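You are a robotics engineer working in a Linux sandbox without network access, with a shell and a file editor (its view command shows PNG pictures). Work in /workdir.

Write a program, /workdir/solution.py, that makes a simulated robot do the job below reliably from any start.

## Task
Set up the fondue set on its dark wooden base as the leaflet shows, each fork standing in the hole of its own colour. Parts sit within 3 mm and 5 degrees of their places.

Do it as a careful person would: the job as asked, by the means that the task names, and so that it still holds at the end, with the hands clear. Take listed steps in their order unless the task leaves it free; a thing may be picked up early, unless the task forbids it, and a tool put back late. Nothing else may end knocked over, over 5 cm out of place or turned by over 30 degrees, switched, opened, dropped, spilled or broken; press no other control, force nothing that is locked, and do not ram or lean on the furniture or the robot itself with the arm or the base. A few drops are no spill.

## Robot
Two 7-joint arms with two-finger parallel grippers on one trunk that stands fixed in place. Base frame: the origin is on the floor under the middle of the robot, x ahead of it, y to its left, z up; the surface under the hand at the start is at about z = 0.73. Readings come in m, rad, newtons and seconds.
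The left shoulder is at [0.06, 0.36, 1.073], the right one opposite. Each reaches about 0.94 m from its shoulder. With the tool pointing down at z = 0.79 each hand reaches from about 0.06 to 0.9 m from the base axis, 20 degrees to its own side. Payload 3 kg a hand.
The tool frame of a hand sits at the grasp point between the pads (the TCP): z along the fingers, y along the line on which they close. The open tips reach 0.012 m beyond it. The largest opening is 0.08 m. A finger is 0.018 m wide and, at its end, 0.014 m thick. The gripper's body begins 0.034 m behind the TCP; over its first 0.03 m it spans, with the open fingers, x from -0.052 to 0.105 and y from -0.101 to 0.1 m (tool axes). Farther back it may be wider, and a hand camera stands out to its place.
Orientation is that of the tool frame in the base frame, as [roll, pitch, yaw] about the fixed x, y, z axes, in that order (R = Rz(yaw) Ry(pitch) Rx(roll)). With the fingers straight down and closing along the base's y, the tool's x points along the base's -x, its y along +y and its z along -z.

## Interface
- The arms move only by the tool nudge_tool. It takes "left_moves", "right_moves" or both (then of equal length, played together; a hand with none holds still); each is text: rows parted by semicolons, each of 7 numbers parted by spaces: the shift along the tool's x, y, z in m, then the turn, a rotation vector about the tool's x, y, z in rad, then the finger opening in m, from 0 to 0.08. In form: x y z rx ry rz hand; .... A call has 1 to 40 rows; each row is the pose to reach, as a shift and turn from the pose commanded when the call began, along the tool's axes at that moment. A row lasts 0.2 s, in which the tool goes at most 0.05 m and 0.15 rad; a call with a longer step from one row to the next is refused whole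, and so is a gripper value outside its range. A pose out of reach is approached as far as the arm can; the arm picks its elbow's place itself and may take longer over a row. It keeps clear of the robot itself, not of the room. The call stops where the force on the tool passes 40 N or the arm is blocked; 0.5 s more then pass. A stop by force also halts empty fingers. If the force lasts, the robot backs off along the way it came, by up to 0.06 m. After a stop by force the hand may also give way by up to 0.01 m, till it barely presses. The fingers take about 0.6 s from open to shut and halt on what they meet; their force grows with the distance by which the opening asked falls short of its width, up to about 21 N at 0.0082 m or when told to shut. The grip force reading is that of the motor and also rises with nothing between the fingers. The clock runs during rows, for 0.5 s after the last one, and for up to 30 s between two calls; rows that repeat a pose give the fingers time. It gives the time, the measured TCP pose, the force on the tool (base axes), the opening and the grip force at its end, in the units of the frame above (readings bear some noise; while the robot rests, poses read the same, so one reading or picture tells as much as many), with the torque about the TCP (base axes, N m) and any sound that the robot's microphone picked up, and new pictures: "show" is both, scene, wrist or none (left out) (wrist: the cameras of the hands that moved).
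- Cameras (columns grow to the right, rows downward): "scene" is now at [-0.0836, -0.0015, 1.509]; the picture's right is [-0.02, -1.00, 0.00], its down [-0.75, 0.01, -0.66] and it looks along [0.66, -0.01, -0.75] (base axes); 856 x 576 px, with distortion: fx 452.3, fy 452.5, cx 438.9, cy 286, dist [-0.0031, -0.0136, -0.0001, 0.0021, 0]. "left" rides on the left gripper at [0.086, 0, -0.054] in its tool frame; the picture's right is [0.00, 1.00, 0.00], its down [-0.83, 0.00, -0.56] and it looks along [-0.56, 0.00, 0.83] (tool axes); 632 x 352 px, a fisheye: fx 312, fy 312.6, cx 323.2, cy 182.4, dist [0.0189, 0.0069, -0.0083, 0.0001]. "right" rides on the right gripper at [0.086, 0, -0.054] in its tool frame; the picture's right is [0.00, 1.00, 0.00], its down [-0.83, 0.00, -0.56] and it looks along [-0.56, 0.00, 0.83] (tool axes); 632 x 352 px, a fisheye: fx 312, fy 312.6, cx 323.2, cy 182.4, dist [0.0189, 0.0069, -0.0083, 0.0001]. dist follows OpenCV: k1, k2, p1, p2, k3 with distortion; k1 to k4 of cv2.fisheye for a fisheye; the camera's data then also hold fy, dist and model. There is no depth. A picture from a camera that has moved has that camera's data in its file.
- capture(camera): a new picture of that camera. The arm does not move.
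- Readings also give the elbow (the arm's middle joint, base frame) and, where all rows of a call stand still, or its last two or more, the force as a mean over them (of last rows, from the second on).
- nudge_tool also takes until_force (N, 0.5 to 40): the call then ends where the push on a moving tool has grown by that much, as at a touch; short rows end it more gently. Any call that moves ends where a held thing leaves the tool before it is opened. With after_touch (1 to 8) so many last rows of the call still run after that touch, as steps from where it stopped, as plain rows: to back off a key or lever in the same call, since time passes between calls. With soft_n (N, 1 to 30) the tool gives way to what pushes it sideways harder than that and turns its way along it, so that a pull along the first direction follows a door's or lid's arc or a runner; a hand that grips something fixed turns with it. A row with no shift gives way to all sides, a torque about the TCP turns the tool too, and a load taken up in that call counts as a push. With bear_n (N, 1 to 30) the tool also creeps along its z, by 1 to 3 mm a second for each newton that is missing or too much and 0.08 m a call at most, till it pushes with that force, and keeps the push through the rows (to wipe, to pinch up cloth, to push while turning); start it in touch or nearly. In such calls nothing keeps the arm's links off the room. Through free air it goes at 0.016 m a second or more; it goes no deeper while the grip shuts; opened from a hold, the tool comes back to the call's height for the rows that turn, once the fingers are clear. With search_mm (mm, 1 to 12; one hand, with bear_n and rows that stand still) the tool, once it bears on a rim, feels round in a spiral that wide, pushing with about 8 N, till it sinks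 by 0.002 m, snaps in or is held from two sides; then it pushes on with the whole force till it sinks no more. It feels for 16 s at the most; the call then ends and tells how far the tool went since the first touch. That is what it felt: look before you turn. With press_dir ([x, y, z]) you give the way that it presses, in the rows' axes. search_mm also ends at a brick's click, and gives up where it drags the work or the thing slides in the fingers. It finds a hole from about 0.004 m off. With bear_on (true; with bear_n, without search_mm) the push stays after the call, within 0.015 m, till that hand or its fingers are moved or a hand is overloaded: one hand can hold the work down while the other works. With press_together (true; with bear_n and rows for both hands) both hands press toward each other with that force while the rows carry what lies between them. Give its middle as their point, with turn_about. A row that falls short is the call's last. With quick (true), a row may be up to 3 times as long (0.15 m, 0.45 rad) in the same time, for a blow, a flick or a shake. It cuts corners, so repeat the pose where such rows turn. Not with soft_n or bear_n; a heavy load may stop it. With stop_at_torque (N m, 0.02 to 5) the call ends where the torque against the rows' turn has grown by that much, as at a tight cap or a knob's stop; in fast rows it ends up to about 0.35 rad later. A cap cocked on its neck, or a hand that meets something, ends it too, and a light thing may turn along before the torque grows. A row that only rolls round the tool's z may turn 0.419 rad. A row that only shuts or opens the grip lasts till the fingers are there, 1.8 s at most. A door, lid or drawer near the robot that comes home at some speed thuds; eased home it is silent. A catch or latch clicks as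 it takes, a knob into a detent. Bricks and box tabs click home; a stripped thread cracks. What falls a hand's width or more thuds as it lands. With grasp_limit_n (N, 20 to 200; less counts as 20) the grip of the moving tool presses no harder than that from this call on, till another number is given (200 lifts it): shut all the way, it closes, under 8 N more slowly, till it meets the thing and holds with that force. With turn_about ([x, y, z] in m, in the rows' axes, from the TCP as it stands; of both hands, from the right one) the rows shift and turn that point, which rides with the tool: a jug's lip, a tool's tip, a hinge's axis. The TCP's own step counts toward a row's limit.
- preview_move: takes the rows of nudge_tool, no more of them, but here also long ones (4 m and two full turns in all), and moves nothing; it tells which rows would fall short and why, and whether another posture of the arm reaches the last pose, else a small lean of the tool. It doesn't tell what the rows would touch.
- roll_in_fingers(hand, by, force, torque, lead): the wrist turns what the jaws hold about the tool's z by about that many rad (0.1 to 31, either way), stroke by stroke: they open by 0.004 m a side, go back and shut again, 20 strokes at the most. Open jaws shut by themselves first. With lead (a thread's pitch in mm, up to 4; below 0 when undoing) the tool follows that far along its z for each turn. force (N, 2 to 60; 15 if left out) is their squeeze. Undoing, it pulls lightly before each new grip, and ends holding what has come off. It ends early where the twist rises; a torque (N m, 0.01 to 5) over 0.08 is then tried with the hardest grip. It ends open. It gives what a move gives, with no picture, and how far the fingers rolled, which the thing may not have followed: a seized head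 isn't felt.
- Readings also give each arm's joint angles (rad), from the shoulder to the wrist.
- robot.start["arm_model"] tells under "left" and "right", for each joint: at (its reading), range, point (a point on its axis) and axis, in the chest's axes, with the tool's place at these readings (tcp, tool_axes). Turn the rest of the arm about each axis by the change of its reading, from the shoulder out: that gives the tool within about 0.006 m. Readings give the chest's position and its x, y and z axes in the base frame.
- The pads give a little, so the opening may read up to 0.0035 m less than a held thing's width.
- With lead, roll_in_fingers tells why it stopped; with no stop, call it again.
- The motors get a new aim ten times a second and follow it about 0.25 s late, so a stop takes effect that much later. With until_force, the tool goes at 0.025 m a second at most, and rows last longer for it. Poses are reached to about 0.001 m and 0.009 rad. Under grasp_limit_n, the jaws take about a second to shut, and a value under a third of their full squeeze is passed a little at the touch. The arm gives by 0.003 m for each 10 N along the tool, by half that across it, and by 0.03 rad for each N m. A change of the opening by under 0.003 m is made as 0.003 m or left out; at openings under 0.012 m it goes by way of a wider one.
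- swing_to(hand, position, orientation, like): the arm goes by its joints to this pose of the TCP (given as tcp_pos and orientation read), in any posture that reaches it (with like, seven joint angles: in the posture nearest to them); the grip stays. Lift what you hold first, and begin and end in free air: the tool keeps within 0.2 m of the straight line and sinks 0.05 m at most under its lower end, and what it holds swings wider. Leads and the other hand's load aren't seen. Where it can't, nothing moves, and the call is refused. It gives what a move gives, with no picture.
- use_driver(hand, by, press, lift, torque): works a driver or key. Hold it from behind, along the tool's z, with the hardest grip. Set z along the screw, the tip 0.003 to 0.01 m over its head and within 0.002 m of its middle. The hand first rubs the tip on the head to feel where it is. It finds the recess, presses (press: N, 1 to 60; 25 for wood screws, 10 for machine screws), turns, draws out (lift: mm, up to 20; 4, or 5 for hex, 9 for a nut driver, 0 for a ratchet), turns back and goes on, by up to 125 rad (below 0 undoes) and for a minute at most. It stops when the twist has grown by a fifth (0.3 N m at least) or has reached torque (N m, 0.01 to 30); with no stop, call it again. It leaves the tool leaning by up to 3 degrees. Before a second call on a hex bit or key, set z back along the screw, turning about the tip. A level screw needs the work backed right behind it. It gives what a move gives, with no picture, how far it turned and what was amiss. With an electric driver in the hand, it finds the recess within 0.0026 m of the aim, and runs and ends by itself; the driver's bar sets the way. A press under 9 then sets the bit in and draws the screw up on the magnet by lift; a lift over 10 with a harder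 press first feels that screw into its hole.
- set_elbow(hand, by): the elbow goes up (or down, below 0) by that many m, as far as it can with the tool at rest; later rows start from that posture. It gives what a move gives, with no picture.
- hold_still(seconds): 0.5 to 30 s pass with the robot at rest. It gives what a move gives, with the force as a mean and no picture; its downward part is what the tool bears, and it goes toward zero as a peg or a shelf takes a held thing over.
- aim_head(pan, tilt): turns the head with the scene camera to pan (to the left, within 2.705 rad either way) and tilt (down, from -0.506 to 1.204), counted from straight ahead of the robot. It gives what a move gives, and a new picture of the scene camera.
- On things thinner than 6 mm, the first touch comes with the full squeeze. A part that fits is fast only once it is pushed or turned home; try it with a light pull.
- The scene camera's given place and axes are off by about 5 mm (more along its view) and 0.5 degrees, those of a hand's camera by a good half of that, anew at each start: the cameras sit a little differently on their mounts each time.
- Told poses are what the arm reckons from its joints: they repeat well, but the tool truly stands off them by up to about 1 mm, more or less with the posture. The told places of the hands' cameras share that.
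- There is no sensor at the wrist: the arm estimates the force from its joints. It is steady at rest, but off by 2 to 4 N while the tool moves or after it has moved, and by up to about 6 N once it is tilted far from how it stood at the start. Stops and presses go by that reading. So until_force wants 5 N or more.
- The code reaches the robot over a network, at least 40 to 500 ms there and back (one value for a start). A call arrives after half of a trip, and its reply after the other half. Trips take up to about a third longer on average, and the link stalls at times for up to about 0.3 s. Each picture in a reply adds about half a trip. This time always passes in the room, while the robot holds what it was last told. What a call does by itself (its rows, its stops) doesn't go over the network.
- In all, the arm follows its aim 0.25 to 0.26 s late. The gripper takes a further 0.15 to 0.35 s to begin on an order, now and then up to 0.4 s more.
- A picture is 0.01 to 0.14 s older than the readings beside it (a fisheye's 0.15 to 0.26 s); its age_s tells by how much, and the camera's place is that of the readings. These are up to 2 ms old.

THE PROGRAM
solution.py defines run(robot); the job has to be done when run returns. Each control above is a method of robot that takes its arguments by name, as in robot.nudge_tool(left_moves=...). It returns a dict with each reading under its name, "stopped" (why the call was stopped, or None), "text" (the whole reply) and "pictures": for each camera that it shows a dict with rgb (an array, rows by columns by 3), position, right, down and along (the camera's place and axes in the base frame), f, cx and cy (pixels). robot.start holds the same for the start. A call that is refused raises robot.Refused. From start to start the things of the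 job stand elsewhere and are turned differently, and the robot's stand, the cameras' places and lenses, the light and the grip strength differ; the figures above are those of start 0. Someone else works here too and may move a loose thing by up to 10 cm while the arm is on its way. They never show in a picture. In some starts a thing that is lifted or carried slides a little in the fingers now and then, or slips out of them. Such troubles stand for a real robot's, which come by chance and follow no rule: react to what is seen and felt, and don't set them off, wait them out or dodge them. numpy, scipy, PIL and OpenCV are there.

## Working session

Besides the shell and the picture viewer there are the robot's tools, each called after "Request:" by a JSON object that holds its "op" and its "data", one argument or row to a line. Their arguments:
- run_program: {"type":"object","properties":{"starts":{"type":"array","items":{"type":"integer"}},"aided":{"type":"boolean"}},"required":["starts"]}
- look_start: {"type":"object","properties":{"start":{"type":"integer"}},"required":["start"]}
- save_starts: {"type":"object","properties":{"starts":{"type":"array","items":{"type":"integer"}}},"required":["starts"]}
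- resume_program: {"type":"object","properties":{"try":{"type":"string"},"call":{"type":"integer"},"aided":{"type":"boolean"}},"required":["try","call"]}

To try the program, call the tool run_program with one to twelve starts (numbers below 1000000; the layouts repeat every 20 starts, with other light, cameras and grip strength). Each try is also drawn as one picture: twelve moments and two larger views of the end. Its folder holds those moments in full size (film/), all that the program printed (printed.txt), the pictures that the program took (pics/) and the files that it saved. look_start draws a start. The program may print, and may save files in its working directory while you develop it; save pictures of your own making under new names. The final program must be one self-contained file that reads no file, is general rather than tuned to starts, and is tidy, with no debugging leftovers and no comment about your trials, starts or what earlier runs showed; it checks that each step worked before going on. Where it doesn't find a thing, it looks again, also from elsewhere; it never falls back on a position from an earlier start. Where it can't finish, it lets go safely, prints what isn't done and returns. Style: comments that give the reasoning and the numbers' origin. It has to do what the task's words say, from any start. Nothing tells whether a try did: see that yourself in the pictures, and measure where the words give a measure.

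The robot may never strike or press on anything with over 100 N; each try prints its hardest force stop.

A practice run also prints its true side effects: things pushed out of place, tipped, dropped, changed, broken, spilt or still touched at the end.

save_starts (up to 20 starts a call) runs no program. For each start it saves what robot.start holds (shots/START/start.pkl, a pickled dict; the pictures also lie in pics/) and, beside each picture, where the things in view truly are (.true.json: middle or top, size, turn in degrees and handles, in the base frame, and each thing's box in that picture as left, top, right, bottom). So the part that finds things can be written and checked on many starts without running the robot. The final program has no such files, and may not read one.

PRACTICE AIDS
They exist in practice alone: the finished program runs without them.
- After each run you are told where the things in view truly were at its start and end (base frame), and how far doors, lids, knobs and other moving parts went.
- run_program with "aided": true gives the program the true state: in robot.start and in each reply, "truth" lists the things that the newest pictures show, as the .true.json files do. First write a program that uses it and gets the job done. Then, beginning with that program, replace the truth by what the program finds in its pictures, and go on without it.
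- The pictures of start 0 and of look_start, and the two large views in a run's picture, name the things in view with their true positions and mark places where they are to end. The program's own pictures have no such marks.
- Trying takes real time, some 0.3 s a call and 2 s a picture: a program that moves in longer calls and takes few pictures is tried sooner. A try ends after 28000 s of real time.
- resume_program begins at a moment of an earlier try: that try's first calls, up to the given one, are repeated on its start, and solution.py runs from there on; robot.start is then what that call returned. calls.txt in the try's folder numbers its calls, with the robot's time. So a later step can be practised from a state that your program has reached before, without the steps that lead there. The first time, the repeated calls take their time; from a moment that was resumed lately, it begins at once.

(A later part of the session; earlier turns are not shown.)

Request:
{"op": "run_program", "data": {
  "starts": [620,621,622,624,626,628,630,633],
  "aided": true
}}

```text
start 620: the program ran to its end; ended at 1424 s after 409 calls; force stops 0; side effects: none; picture: runs/047_start620/film.png
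truly, at the start (base frame, m): burner cup middle [0.447, 0.09, 0.754], turned -26.0 degrees; burner crown middle [0.525, -0.07, 0.751], turned 90.0 degrees; stand leg middle [0.515, -0.15, 0.786], turned 90.0 degrees; stand leg middle [0.515, -0.195, 0.786], turned 90.0 degrees; stand leg middle [0.515, -0.24, 0.786], turned 90.0 degrees; pot ring middle [0.695, -0.43, 0.751], turned 90.0 degrees; cheese pot middle [0.647, 0.211, 0.779], turned -169.0 degrees; splash collar middle [0.537, -0.35, 0.751], turned 90.0 degrees; fondue fork middle [0.525, 0.253, 0.836], turned 90.0 degrees; fondue fork middle [0.525, 0.127, 0.836], turned 90.0 degrees; fondue fork middle [0.525, 0.295, 0.836], turned 90.0 degrees; fondue fork middle [0.525, 0.085, 0.836], turned 90.0 degrees; fondue fork middle [0.525, 0.211, 0.836], turned 90.0 degrees; fondue fork middle [0.525, 0.169, 0.836], turned 90.0 degrees; fondue base middle [0.677, -0.1, 0.761], turned 90.0 degrees; fondue parts board middle [0.615, -0.1, 0.749], turned 90.0 degrees
truly, at the end (base frame, m): burner cup middle [0.676, -0.1, 0.767], turned -33.0 degrees; burner crown middle [0.676, -0.1, 0.79], turned 90.0 degrees; stand leg middle [0.706, -0.049, 0.794], turned 121.0 degrees; stand leg middle [0.706, -0.151, 0.794], turned 83.0 degrees; stand leg middle [0.618, -0.1, 0.794], turned 98.0 degrees; pot ring middle [0.677, -0.1, 0.833], turned -150.0 degrees; cheese pot middle [0.677, -0.099, 0.871], turned 90.0 degrees; splash collar middle [0.678, -0.1, 0.915], turned 113.0 degrees; fondue fork middle [0.727, -0.227, 0.846], turned 90.0 degrees; fondue fork middle [0.677, -0.227, 0.846], turned 90.0 degrees; fondue fork middle [0.627, -0.227, 0.846], turned -90.0 degrees; fondue fork middle [0.727, 0.027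, 0.846], turned -90.0 degrees; fondue fork middle [0.677, 0.027, 0.846], turned -90.0 degrees; fondue fork middle [0.627, 0.027, 0.846], turned 90.0 degrees; teal t-shirt middle [0.418, 0.578, 0.752], its own corners (two of the hem, then the upper outer ends) [[0.376, 0.598, 0.731], [0.411, 0.564, 0.752], [0.334, 0.645, 0.733], [0.386, 0.504, 0.731]], the middle of its top edge [0.517, 0.656, 0.734], 24% lying open; fondue leaflet middle [0.35, -0.3, 0.863], turned 90.0 degrees
 TROUBLES #135 PD, #228 PD, #266 PD, #321 PD, #337 SLIP, #354 SLIP misfits cu0.4 cr0.4 le0.2 le0.2 le0.1 ri0.2 po0.3 co0.5 fo0.4 fo0.6 fo0.2 fo0.4 fo0.3 fo0.2 []

start 621: the program ran to its end; ended at 1193 s after 343 calls; force stops 0; side effects: none; picture: runs/047_start621/film.png
truly, at the start (base frame, m): burner cup middle [0.485, 0.174, 0.753], turned -177.0 degrees; burner crown middle [0.558, -0.161, 0.751], turned 37.0 degrees; stand leg middle [0.565, -0.25, 0.786], turned 90.0 degrees; stand leg middle [0.565, -0.295, 0.786], turned 90.0 degrees; stand leg middle [0.565, -0.34, 0.786], turned 90.0 degrees; pot ring middle [0.745, -0.53, 0.751], turned 90.0 degrees; cheese pot middle [0.785, 0.111, 0.779], turned 134.0 degrees; splash collar middle [0.587, -0.45, 0.751], turned 90.0 degrees; fondue fork middle [0.575, 0.153, 0.836], turned 90.0 degrees; fondue fork middle [0.575, 0.027, 0.836], turned 90.0 degrees; fondue fork middle [0.575, 0.195, 0.836], turned 90.0 degrees; fondue fork middle [0.575, -0.015, 0.836], turned 90.0 degrees; fondue fork middle [0.575, 0.111, 0.836], turned 90.0 degrees; fondue fork middle [0.575, 0.069, 0.836], turned 90.0 degrees; fondue leaflet middle [0.4, -0.4, 0.863], turned 90.0 degrees; fondue parts board middle [0.665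, -0.2, 0.749], turned 90.0 degrees
truly, at the end (base frame, m): burner cup middle [0.727, -0.2, 0.767], turned -180.0 degrees; burner crown middle [0.727, -0.199, 0.79], turned 0.0 degrees; stand leg middle [0.756, -0.149, 0.794], turned 128.0 degrees; stand leg middle [0.756, -0.251, 0.794], turned 91.0 degrees; stand leg middle [0.668, -0.199, 0.794], turned 97.0 degrees; pot ring middle [0.726, -0.2, 0.833], turned -150.0 degrees; cheese pot middle [0.727, -0.2, 0.871], turned 90.0 degrees; splash collar middle [0.726, -0.199, 0.915], turned 104.0 degrees; fondue fork middle [0.777, -0.326, 0.846], turned 90.0 degrees; fondue fork middle [0.727, -0.327, 0.846], turned 90.0 degrees; fondue fork middle [0.677, -0.327, 0.846], turned 90.0 degrees; fondue fork middle [0.778, -0.073, 0.846], turned 90.0 degrees; fondue fork middle [0.727, -0.073, 0.846], turned -90.0 degrees; fondue fork middle [0.677, -0.073, 0.846], turned 90.0 degrees; fondue leaflet middle [0.4, -0.4, 0.863], turned 90.0 degrees; teal t-shirt middle [0.468, 0.478, 0.752], its own corners (two of the hem, then the upper outer ends) [[0.426, 0.498, 0.731], [0.461, 0.464, 0.752], [0.384, 0.545, 0.733], [0.436, 0.404, 0.731]], the middle of its top edge [0.567, 0.556, 0.734], 24% lying open
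 TROUBLES #20 SLIP, #162 SLIP, #175 PD, #200 PD, #232 SLIP, #261 the fork has slid too far in the fingers to be c misfits cu0.2 cr0.6 le0.2 le0.3 le0.1 ri0.3 po0.2 co0.2 fo0.5 fo0.3 fo0.6 fo0.4 fo0.4 fo0.1 []

start 622: the program ran to its end; ended at 1262 s after 379 calls; force stops 0; side effects: none; picture: runs/047_start622/film.png
truly, at the start (base frame, m): burner cup middle [0.517, 0.054, 0.757], turned -14.0 degrees; burner crown middle [0.493, -0.062, 0.747], turned -62.0 degrees; stand leg middle [0.565, -0.2, 0.786], turned 90.0 degrees; stand leg middle [0.565, -0.245, 0.786], turned 90.0 degrees; stand leg middle [0.565, -0.29, 0.786], turned 90.0 degrees; pot ring middle [0.745, -0.48, 0.751], turned 90.0 degrees; cheese pot middle [0.737, 0.11, 0.779], turned 102.0 degrees; splash collar middle [0.587, -0.4, 0.751], turned 90.0 degrees; fondue fork middle [0.575, 0.203, 0.836], turned 90.0 degrees; fondue fork middle [0.575, 0.077, 0.836], turned 90.0 degrees; fondue fork middle [0.575, 0.245, 0.836], turned 90.0 degrees; fondue fork middle [0.575, 0.035, 0.836], turned 90.0 degrees; fondue fork middle [0.575, 0.161, 0.836], turned 90.0 degrees; fondue fork middle [0.575, 0.119, 0.836], turned 90.0 degrees; fondue leaflet middle [0.398, -0.364, 0.863], turned 90.0 degrees; peg middle [0.405, 0.205, 0.738], turned -175.0 degrees
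truly, at the end (base frame, m): burner cup middle [0.727, -0.149, 0.767], turned -22.0 degrees; burner crown middle [0.726, -0.149, 0.79], turned -120.0 degrees; stand leg middle [0.757, -0.098, 0.794], turned 135.0 degrees; stand leg middle [0.756, -0.201, 0.794], turned 100.0 degrees; stand leg middle [0.668, -0.15, 0.794], turned 93.0 degrees; pot ring middle [0.727, -0.15, 0.833], turned -150.0 degrees; cheese pot middle [0.726, -0.149, 0.871], turned 88.0 degrees; splash collar middle [0.727, -0.15, 0.915], turned 114.0 degrees; fondue fork middle [0.777, -0.277, 0.846], turned 90.0 degrees; fondue fork middle [0.727, -0.276, 0.846], turned 90.0 degrees; fondue fork middle [0.677, -0.276, 0.846], turned 90.0 degrees; fondue fork middle [0.777, -0.023, 0.846], turned -90.0 degrees; fondue fork middle [0.727, -0.023, 0.846], turned -90.0 degrees; fondue fork middle [0.677, -0.023, 0.846], turned 90.0 degrees; teal t-shirt middle [0.468, 0.528, 0.752], its own corners (two of the hem, then the upper outer ends) [[0.426, 0.548, 0.731], [0.461, 0.514, 0.752], [0.384, 0.595, 0.733], [0.436, 0.454, 0.731]], the middle of its top edge [0.567, 0.606, 0.734], 24% lying open; fondue leaflet middle [0.398, -0.364, 0.863], turned 90.0 degrees
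 TROUBLES #47 PD, #56 the fingers met something on the way to the leg, #114 PD, #135 the leg has slid too far in the fingers to be ca, #198 the fork has slid too far in the fingers to be c, #249 PD, #292 PD, #330 PD misfits cu0.3 cr0.4 le0.1 le0.2 le0.1 ri0.2 po0.4 co0.3 fo0.4 fo0.6 fo0.3 fo0.4 fo0.5 fo0.1 []

start 624: the program ran to its end; ended at 1358 s after 420 calls; force stops 0; side effects: none; picture: runs/047_start624/film.png
truly, at the start (base frame, m): burner cup middle [0.713, 0.04, 0.757], turned -103.0 degrees; burner crown middle [0.809, -0.124, 0.747], turned 44.0 degrees; stand leg middle [0.735, 0.1, 0.786], turned -90.0 degrees; stand leg middle [0.735, 0.145, 0.786], turned -90.0 degrees; stand leg middle [0.735, 0.19, 0.786], turned -90.0 degrees; pot ring middle [0.555, 0.38, 0.751], turned -90.0 degrees; cheese pot middle [0.484, -0.259, 0.779], turned -173.0 degrees; splash collar middle [0.713, 0.3, 0.751], turned -90.0 degrees; fondue fork middle [0.725, -0.303, 0.836], turned -90.0 degrees; fondue fork middle [0.725, -0.177, 0.836], turned -90.0 degrees; fondue fork middle [0.725, -0.345, 0.836], turned -90.0 degrees; fondue fork middle [0.725, -0.135, 0.836], turned -90.0 degrees; fondue fork middle [0.725, -0.261, 0.836], turned -90.0 degrees; fondue fork middle [0.725, -0.219, 0.836], turned -90.0 degrees; fondue leaflet middle [0.9, 0.25, 0.863], turned -90.0 degrees; fondue base middle [0.573, 0.05, 0.761], turned -90.0 degrees
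truly, at the end (base frame, m): burner cup middle [0.574, 0.05, 0.767], turned 10.0 degrees; stand leg middle [0.543, -0.002, 0.794], turned -112.0 degrees; stand leg middle [0.543, 0.101, 0.794], turned -1.0 degrees; pot ring middle [0.573, 0.05, 0.833], turned 150.0 degrees; cheese pot middle [0.573, 0.05, 0.871], turned -90.0 degrees; splash collar middle [0.573, 0.05, 0.915], turned -112.0 degrees; fondue fork middle [0.523, 0.177, 0.846], turned -90.0 degrees; fondue fork middle [0.573, 0.177, 0.846], turned 90.0 degrees; fondue fork middle [0.623, 0.177, 0.846], turned 90.0 degrees; fondue fork middle [0.523, -0.077, 0.846], turned 90.0 degrees; fondue fork middle [0.573, -0.077, 0.846], turned -90.0 degrees; fondue fork middle [0.623, -0.077, 0.846], turned 90.0 degrees; serviette middle [0.39, -0.723, 0.747], its own corners [[0.393, -0.654, 0.733], [0.321, -0.71, 0.731], [0.37, -0.859, 0.731], [0.47, -0.72, 0.731]], 34% lying open
 TROUBLES #39 PD, #89 PD, #123 SLIP, #196 PD, #281 PD, #344 PD misfits cu0.4 cr0.3 le0.3 le0.2 le0.1 ri0.1 po0.1 co0.6 fo0.4 fo0.1 fo0.6 fo0.4 fo0.1 fo0.1 []

start 626: the program ran to its end; ended at 1255 s after 368 calls; force stops 0; side effects: none; picture: runs/047_start626/film.png
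truly, at the start (base frame, m): burner cup middle [0.474, 0.131, 0.757], turned -103.0 degrees; burner crown middle [0.525, -0.17, 0.751], turned 90.0 degrees; stand leg middle [0.515, -0.25, 0.786], turned 90.0 degrees; stand leg middle [0.515, -0.295, 0.786], turned 90.0 degrees; stand leg middle [0.515, -0.34, 0.786], turned 90.0 degrees; pot ring middle [0.695, -0.53, 0.751], turned 90.0 degrees; cheese pot middle [0.708, 0.087, 0.779], turned 159.0 degrees; splash collar middle [0.537, -0.45, 0.751], turned 90.0 degrees; fondue fork middle [0.525, 0.153, 0.836], turned 90.0 degrees; fondue fork middle [0.525, 0.027, 0.836], turned 90.0 degrees; fondue fork middle [0.525, 0.195, 0.836], turned 90.0 degrees; fondue fork middle [0.525, -0.015, 0.836], turned 90.0 degrees; fondue fork middle [0.525, 0.111, 0.836], turned 90.0 degrees; fondue fork middle [0.525, 0.069, 0.836], turned 90.0 degrees; fondue base middle [0.677, -0.2, 0.761], turned 90.0 degrees; fondue parts board middle [0.615, -0.2, 0.749], turned 90.0 degrees
truly, at the end (base frame, m): burner cup middle [0.678, -0.199, 0.767], turned -155.0 degrees; burner crown middle [0.678, -0.199, 0.79], turned 60.0 degrees; stand leg middle [0.706, -0.148, 0.794], turned -146.0 degrees; stand leg middle [0.706, -0.25, 0.794], turned 91.0 degrees; stand leg middle [0.618, -0.199, 0.794], turned 97.0 degrees; pot ring middle [0.677, -0.199, 0.833], turned -149.0 degrees; cheese pot middle [0.677, -0.198, 0.871], turned 90.0 degrees; splash collar middle [0.677, -0.2, 0.915], turned 98.0 degrees; fondue fork middle [0.728, -0.326, 0.846], turned 90.0 degrees; fondue fork middle [0.678, -0.325, 0.846], turned -90.0 degrees; fondue fork middle [0.627, -0.326, 0.846], turned -90.0 degrees; fondue fork middle [0.727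, -0.071, 0.846], turned 90.0 degrees; fondue fork middle [0.677, -0.072, 0.846], turned 90.0 degrees; fondue fork middle [0.627, -0.072, 0.846], turned -90.0 degrees; fondue leaflet middle [0.35, -0.4, 0.863], turned 90.0 degrees; teal t-shirt middle [0.418, 0.478, 0.752], its own corners (two of the hem, then the upper outer ends) [[0.376, 0.498, 0.731], [0.411, 0.464, 0.752], [0.334, 0.545, 0.733], [0.386, 0.404, 0.731]], the middle of its top edge [0.517, 0.556, 0.734], 24% lying open
 TROUBLES #46 PD, #179 PD, #215 PD, #280 PD, #322 PD misfits cu0.5 cr0.4 le0.4 le0.3 le0.2 ri0.2 po0.3 co0.3 fo0.3 fo0.6 fo0.9 fo0.3 fo0.2 fo0.0 []

start 628: the program ran to its end; ended at 4083 s after 900 calls; force stops 2, the hardest at 40 N; side effects: none; picture: runs/047_start628/film.png
truly, at the start (base frame, m): burner cup middle [0.53, -0.008, 0.748], turned -167.0 degrees; burner crown middle [0.554, 0.149, 0.75], turned -169.0 degrees; stand leg middle [0.615, -0.15, 0.786], turned 90.0 degrees; stand leg middle [0.615, -0.195, 0.786], turned 90.0 degrees; stand leg middle [0.615, -0.24, 0.786], turned 90.0 degrees; pot ring middle [0.795, -0.43, 0.751], turned 90.0 degrees; cheese pot middle [0.755, 0.278, 0.779], turned -171.0 degrees; splash collar middle [0.637, -0.35, 0.751], turned 90.0 degrees; fondue fork middle [0.625, 0.253, 0.836], turned 90.0 degrees; fondue fork middle [0.625, 0.127, 0.836], turned 90.0 degrees; fondue fork middle [0.625, 0.295, 0.836], turned 90.0 degrees; fondue fork middle [0.625, 0.085, 0.836], turned 90.0 degrees; fondue fork middle [0.625, 0.211, 0.836], turned 90.0 degrees; fondue fork middle [0.625, 0.169, 0.836], turned 90.0 degrees; fondue leaflet middle [0.45, -0.3, 0.863], turned 90.0 degrees; fondue parts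 board middle [0.715, -0.1, 0.749], turned 90.0 degrees
truly, at the end (base frame, m): burner cup middle [0.777, -0.1, 0.767], turned -151.0 degrees; burner crown middle [0.776, -0.101, 0.79], turned -168.0 degrees; stand leg middle [0.81, -0.159, 0.795], turned -164.0 degrees; stand leg middle [0.71, -0.108, 0.795], turned -73.0 degrees; pot ring middle [0.792, -0.185, 0.806], turned 40.0 degrees; cheese pot middle [0.792, -0.053, 0.824], turned -68.0 degrees; splash collar middle [0.656, -0.419, 0.751], turned 96.0 degrees; fondue fork middle [0.625, 0.253, 0.836], turned 90.0 degrees; fondue fork middle [0.513, 0.179, 0.736], turned 17.0 degrees; fondue fork middle [0.727, -0.227, 0.846], turned 90.0 degrees; fondue fork middle [0.603, 0.063, 0.854], turned 108.0 degrees; fondue fork middle [0.625, 0.211, 0.836], turned 90.0 degrees; fondue fork middle [0.831, -0.23, 0.846], turned 75.0 degrees; peg tin middle [0.44, 0.11, 0.75], turned 90.0 degrees; peg middle [0.46, 0.2, 0.738], turned 174.0 degrees; peg middle [0.449, 0.252, 0.738], turned -179.0 degrees
Error: CAP
 TROUBLES #48 PD, #66 PD, #74 no grip on the fork had room and reach, #91 stopped in row 1 (right hand): the force on the , #132 PD, #144 the fingers met something on the way to the fork, #149 the fingers met something on the way to the fork, #154 the fingers met something on the way to the fork, #159 the fingers met something on the way to the fork, #165 the fingers met something on the way to the fork, #170 the fingers met something on the way to the fork, #175 the fingers met something on the way to the fork, #178 the fork did not get to its place, #274 stopped in row 26 (left hand): the force on the , #288 no grip on the leg had room and reach, #298 no grip on the leg had room and reach, #335 no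 hand camera can get a view there, #354 no hand camera can get a view there, #401 the leg is not where it seemed to be, #411 no grip on the leg had room and reach, #437 no grip on the leg had room and reach, #439 the leg did not get to its place, #498 no hand camera can get a view there, #499 no hand camera can get a view there, #514 the ring was not found, #516 no hand camera can get a view there, #517 no hand camera can get a view there, #520 no hand camera can get a view there, #540 no hand camera can get a view there, #540 no hand camera can get a view there, #542 the ring was not found, #542 the ring did not get to its place, #554 nothing is there to bear the pot, #564 no hand camera can get a view there, #575 nothing is there to bear the pot, #585 no hand camera can get a view there, #595 nothing is there to bear the pot, #605 no hand camera can get a view there, #637 no hand camera can get a view there, #653 the pot was not found, #680 no hand camera can get a view there, #691 the pot was not found, #691 the pot did not get to its place, #702 nothing is there to bear the collar, #721 nothing is there to bear the collar, #740 nothing is there to bear the collar, #759 nothing is there to bear the collar, #778 nothing is there to bear the collar, #797 nothing is there to bear the collar, #816 nothing is there to bear the collar, #830 the fingers met something on the way to the coll, #835 the collar did not get to its place, #835 the fork did not get to its place, #835 the fork did not get to its place, #875 the left arm has no way there within its reach, #875 the left arm has no way there within its reach, #888 PD, #890 the right arm fell short misfits cu0.4 cr0.4 leinf le0.1 le0.2 riinf poinf co126.5 fo173.4 fo163.6 fo0.6 fo42.0 fo79.2 fo91.2 []

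start 630: the program ran to its end; ended at 1278 s after 385 calls; force stops 0; side effects: none; picture: runs/047_start630/film.png
truly, at the start (base frame, m): burner cup middle [0.547, -0.032, 0.754], turned -19.0 degrees; burner crown middle [0.625, -0.12, 0.751], turned 90.0 degrees; stand leg middle [0.615, -0.2, 0.786], turned 90.0 degrees; stand leg middle [0.615, -0.245, 0.786], turned 90.0 degrees; stand leg middle [0.615, -0.29, 0.786], turned 90.0 degrees; pot ring middle [0.795, -0.48, 0.751], turned 90.0 degrees; cheese pot middle [0.784, 0.103, 0.779], turned 75.0 degrees; splash collar middle [0.637, -0.4, 0.751], turned 90.0 degrees; fondue fork middle [0.625, 0.203, 0.836], turned 90.0 degrees; fondue fork middle [0.625, 0.077, 0.836], turned 90.0 degrees; fondue fork middle [0.625, 0.245, 0.836], turned 90.0 degrees; fondue fork middle [0.625, 0.035, 0.836], turned 90.0 degrees; fondue fork middle [0.625, 0.161, 0.836], turned 90.0 degrees; fondue fork middle [0.625, 0.119, 0.836], turned 90.0 degrees; fondue leaflet middle [0.45, -0.35, 0.863], turned 90.0 degrees; peg middle [0.46, 0.15, 0.738], turned 174.0 degrees
truly, at the end (base frame, m): burner cup middle [0.778, -0.15, 0.767], turned -95.0 degrees; burner crown middle [0.778, -0.15, 0.79], turned 120.0 degrees; stand leg middle [0.807, -0.099, 0.794], turned -86.0 degrees; stand leg middle [0.806, -0.202, 0.794], turned 150.0 degrees; stand leg middle [0.718, -0.15, 0.794], turned 76.0 degrees; pot ring middle [0.777, -0.15, 0.833], turned -150.0 degrees; cheese pot middle [0.777, -0.15, 0.871], turned 90.0 degrees; splash collar middle [0.777, -0.151, 0.915], turned 90.0 degrees; fondue fork middle [0.827, -0.277, 0.846], turned -90.0 degrees; fondue fork middle [0.777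, -0.277, 0.846], turned 90.0 degrees; fondue fork middle [0.727, -0.277, 0.846], turned -90.0 degrees; fondue fork middle [0.827, -0.023, 0.846], turned 90.0 degrees; fondue fork middle [0.777, -0.023, 0.846], turned 90.0 degrees; fondue fork middle [0.727, -0.023, 0.846], turned -90.0 degrees; teal t-shirt middle [0.518, 0.528, 0.752], its own corners (two of the hem, then the upper outer ends) [[0.476, 0.548, 0.731], [0.511, 0.514, 0.752], [0.434, 0.595, 0.733], [0.486, 0.454, 0.731]], the middle of its top edge [0.618, 0.606, 0.734], 24% lying open; fondue leaflet middle [0.45, -0.35, 0.863], turned 90.0 degrees
 TROUBLES #20 SLIP, #57 PD, #182 SLIP, #246 PD, #281 PD, #345 PD misfits cu0.4 cr0.3 le0.1 le0.1 le0.1 ri0.1 po0.3 co0.7 fo0.3 fo0.4 fo0.4 fo0.5 fo0.4 fo0.4 []

start 633: the program ran to its end; ended at 1408 s after 359 calls; force stops 0; side effects: none; picture: runs/047_start633/film.png
truly, at the start (base frame, m): burner cup middle [0.467, 0.183, 0.757], turned -133.0 degrees; burner crown middle [0.438, 0.014, 0.747], turned 125.0 degrees; stand leg middle [0.515, -0.1, 0.786], turned 90.0 degrees; stand leg middle [0.515, -0.145, 0.786], turned 90.0 degrees; stand leg middle [0.515, -0.19, 0.786], turned 90.0 degrees; pot ring middle [0.695, -0.38, 0.751], turned 90.0 degrees; cheese pot middle [0.715, 0.303, 0.779], turned 54.0 degrees; splash collar middle [0.537, -0.3, 0.751], turned 90.0 degrees; fondue fork middle [0.525, 0.303, 0.836], turned 90.0 degrees; fondue fork middle [0.525, 0.177, 0.836], turned 90.0 degrees; fondue fork middle [0.525, 0.345, 0.836], turned 90.0 degrees; fondue fork middle [0.525, 0.135, 0.836], turned 90.0 degrees; fondue fork middle [0.525, 0.261, 0.836], turned 90.0 degrees; fondue fork middle [0.525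, 0.219, 0.836], turned 90.0 degrees; fondue leaflet middle [0.35, -0.25, 0.863], turned 90.0 degrees; fondue parts board middle [0.615, -0.05, 0.749], turned 90.0 degrees
truly, at the end (base frame, m): burner cup middle [0.677, -0.049, 0.767], turned -156.0 degrees; burner crown middle [0.677, -0.049, 0.79], turned 60.0 degrees; stand leg middle [0.707, -0.101, 0.794], turned 83.0 degrees; stand leg middle [0.618, -0.049, 0.794], turned 90.0 degrees; pot ring middle [0.677, -0.049, 0.833], turned -150.0 degrees; cheese pot middle [0.677, -0.05, 0.871], turned 90.0 degrees; splash collar middle [0.678, -0.05, 0.915], turned 58.0 degrees; fondue fork middle [0.727, -0.177, 0.846], turned 90.0 degrees; fondue fork middle [0.677, -0.176, 0.846], turned -90.0 degrees; fondue fork middle [0.627, -0.177, 0.846], turned -90.0 degrees; fondue fork middle [0.727, 0.078, 0.846], turned -90.0 degrees; fondue fork middle [0.677, 0.077, 0.846], turned 90.0 degrees; fondue fork middle [0.627, 0.077, 0.846], turned 90.0 degrees; teal t-shirt middle [0.418, 0.628, 0.752], its own corners (two of the hem, then the upper outer ends) [[0.376, 0.648, 0.731], [0.411, 0.614, 0.752], [0.334, 0.695, 0.733], [0.386, 0.554, 0.731]], the middle of its top edge [0.517, 0.706, 0.734], 24% lying open
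 TROUBLES #143 PD, #181 PD, #210 the fingers closed on 0.0 mm, not on the fork, #229 PD misfits cu0.1 cr0.3 le0.1 le0.1 le0.2 ri0.2 po0.2 co0.5 fo0.4 fo0.2 fo0.1 fo0.4 fo0.2 fo0.2 []
```

```bash
cd /workdir; grep -v "fit.*base" runs/047_start628/log.txt | awk '/#40 /,/#100 /' | grep -E "^(CARRY|HAND_OVER|STAND|TAKE|DRAW|fork:|crown:|   =>|   GRASP|PRACT|   #(8[6-9]|9[0-3]) )|FOUND|LOCATE|way_out" | cut -c1-200
```

```text
   => crown off [-0.2 -0.9  0.8] tilt 0.6 yaw -89.9 misfit 0.39
CARRY leg
   GRASP leg right score 1.00 merit 0.99 lean 15 grip [ 0.  0. 60.] target [ 51. -30.  12.]
PRACTICE DROP
      fit[43] leg sup 0.69 view 0.81 p [ 563.7 -202.8  748.2] d [-0.  0.  0.] tilt 90.1 yaw -179.9 FOUND | vs truth [-51.4  35.7 -37.9] tilt 0.0 yaw 90.0
CARRY leg
      fit[45] leg sup 0.56 view 0.71 p [695.7  20.5 792.2] d [0. 0. 0.] tilt 91.4 yaw 93.1 FOUND | vs truth [-91.8  38.   25.1] tilt 90.0 yaw 61.0
      fit[46] leg sup 0.42 view 1.00 p [694.7   2.6 805.8] d [-0. -0. -0.] tilt 89.5 yaw 89.9 LOCATE False first 0.58 dihedral 58 NOSHOW | vs truth [-92.8  17.6  40.2] tilt 90.0 yaw 61.0
      fit[48] leg sup 0.59 view 1.00 p [634.3 147.  768.8] d [-0.  0.  0.] tilt 0.2 yaw 90.0 FOUND | vs truth [-196.8  161.9   46.3] tilt 90.0 yaw 61.0
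STAND fork
CARRY fork
   GRASP fork right score 0.65 merit 0.70 lean 15 grip [ -0.   0. 175.] target [-127.  -50.   10.]
PRACTICE DROP
fork: practice drop
CARRY fork
      fit[52] fork sup 0.87 view 0.95 p [646.8  84.  750.1] d [ 0. -0.  0.] tilt 92.5 yaw -16.8 FOUND marks 0.99/32 | vs truth [-0.1 -0.8  1. ] tilt 90.0 yaw 162.0
      fit[54] fork sup 0.75 view 0.77 p [650.8  84.9 740.6] d [0. 0. 0.] tilt 90.3 yaw -17.5 LOCATE True first 0.91 dihedral 26 marks 0.50/32 | vs truth [ 2.6  0.4 -5. ] tilt 90.0 yaw 162.0
DRAW_OUT fork
TAKE_APART fork
fork: no grip on the fork had room and reach
CARRY fork
      fit[55] fork sup 0.77 view 0.80 p [647.2  83.4 744.5] d [-0. -0. -0.] tilt 90.0 yaw -16.5 FOUND marks 0.97/32 | vs truth [ 0.6 -1.6 -0.5] tilt 90.0 yaw 162.0
      fit[57] fork sup 0.76 view 0.88 p [650.3  83.6 742.4] d [0. 0. 0.] tilt 88.5 yaw -18.1 LOCATE True first 0.66 dihedral 27 marks 0.56/32 | vs truth [ 1.1 -0.5  0. ] tilt 90.0 yaw 162.0
   #86 t365 L rows 32 {} -> p [ 420.4  620.3 1120.1] F [ 2.3  0.5 -0.9] w 18.5 e196/-56 
   #87 swing_to {'hand': 'left', 'position': [0.4204, 0.6203, 1.1201], 'orientation': [-3.142, -0.006, -2.536], 'like': [-0.6, -0.4, 0.0, 2.3, 0.0, 1.0, 0.0]}
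   #88 t377 R rows 30 {'show': 'wrist'} -> p [609.1 -40.1 822.4] F [-2.9  2.1 -0.5] w 25.9 e77/-14 
   GRASP fork right score 1.00 merit -0.17 lean 16 LAY o26 grip [ -0.  10. 128.] target [-340.  102.    5.]
   #89 t386 R rows 25 {'until_force': 8} -> p [610.8 -36.8 753.3] F [-2.   3.3  0. ] w 25.9 e76/-15 
   #90 t386 R rows 1 {} -> p [610.5 -36.8 755.4] F [-2.5  2.2 -2.3] w 25.9 e76/-15 
   #91 t388 R rows 3 {} -> p [611.9 -36.8 759.4] F [-2.7  1.5  4.8] w 5.9 TOUCH e77/-15 clock: 387.7 | left_tcp_pos: [0.4202, 0.6202, 1.1202] | left_orientation: [-3.141, -0.005, -2.541] | left_contac
   #92 t390 R rows 3 {} -> p [611.7 -37.  760.1] F [-0.7  1.8 -0.9] w 17.8 e76/-14 
   #93 t392 R rows 10 {'show': 'wrist'} -> p [610.8 -37.6 827.5] F [-3.2  2.6 -1.2] w 17.8 e73/-13 
fork: stopped in row 1 (right hand): the force on the tool passed its limit at 40 N (the readings are from after the stop); the commanded pose is now the measured one
CARRY fork
      fit[61] fork sup 0.78 view 0.78 p [648.9  84.4 744.4] d [ 0. -0.  0.] tilt 89.8 yaw -20.3 FOUND marks 0.94/32 | vs truth [ 0.2 -0.6  0.7] tilt 90.0 yaw -22.0
      fit[63] fork sup 0.77 view 0.89 p [652.   84.  741.9] d [ 0. -0.  0.] tilt 88.3 yaw -22.0 LOCATE True first 0.63 dihedral 28 marks 0.53/32 | vs truth [0.7 0.1 0.7] tilt 90.0 yaw -22.0
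```

```bash
cd /workdir; cat dev/build.sh; dev/build.sh final; wc -l solution.py; awk 'length>105' solution.py | head; grep -n "OPTS\|harness\|truth\|open(\|pickle" solution.py | head; tail -30 solution.py
```

```text
#!/bin/bash
# build.sh [final] : concatenates src (+ harness unless final) into solution.py
cd /workdir; cat src/*.py > solution.py; [ "$1" = final ] || cat dev/opts.py dev/harness.py >> solution.py
python -m py_compile solution.py && wc -l solution.py
2671 solution.py
2671 solution.py
                self.confirm(part)
        for part in loose:
            if part.lost:
                self.seek(part)
        self.lay_out_steps()

    def work(self):
        self.assemble(self.steps)
        for fork in self.table.of(Fork):
            if fork.jostled:
                with suppress(Trouble):
                    self.square_up(fork)
        # A last look at what stands in the open, and at putting right what has moved since.
        self.review(self.table.of((Collar, Fork)))
        self.assemble(self.steps)


def run(robot):
    job = Job(robot)
    try:
        job.prepare()
        job.work()
    except Trouble as trouble:
        left = [part.name for part in job.steps if part.misfit > 1] or ["all parts"]
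        print(f"Not done: {trouble}. Not in place: {', '.join(left)}.")
    for arm in job.arms:
        try:
            job.park(arm)
        except Trouble as trouble:
            print(f"The {arm.side} arm did not get clear: {trouble}")
```

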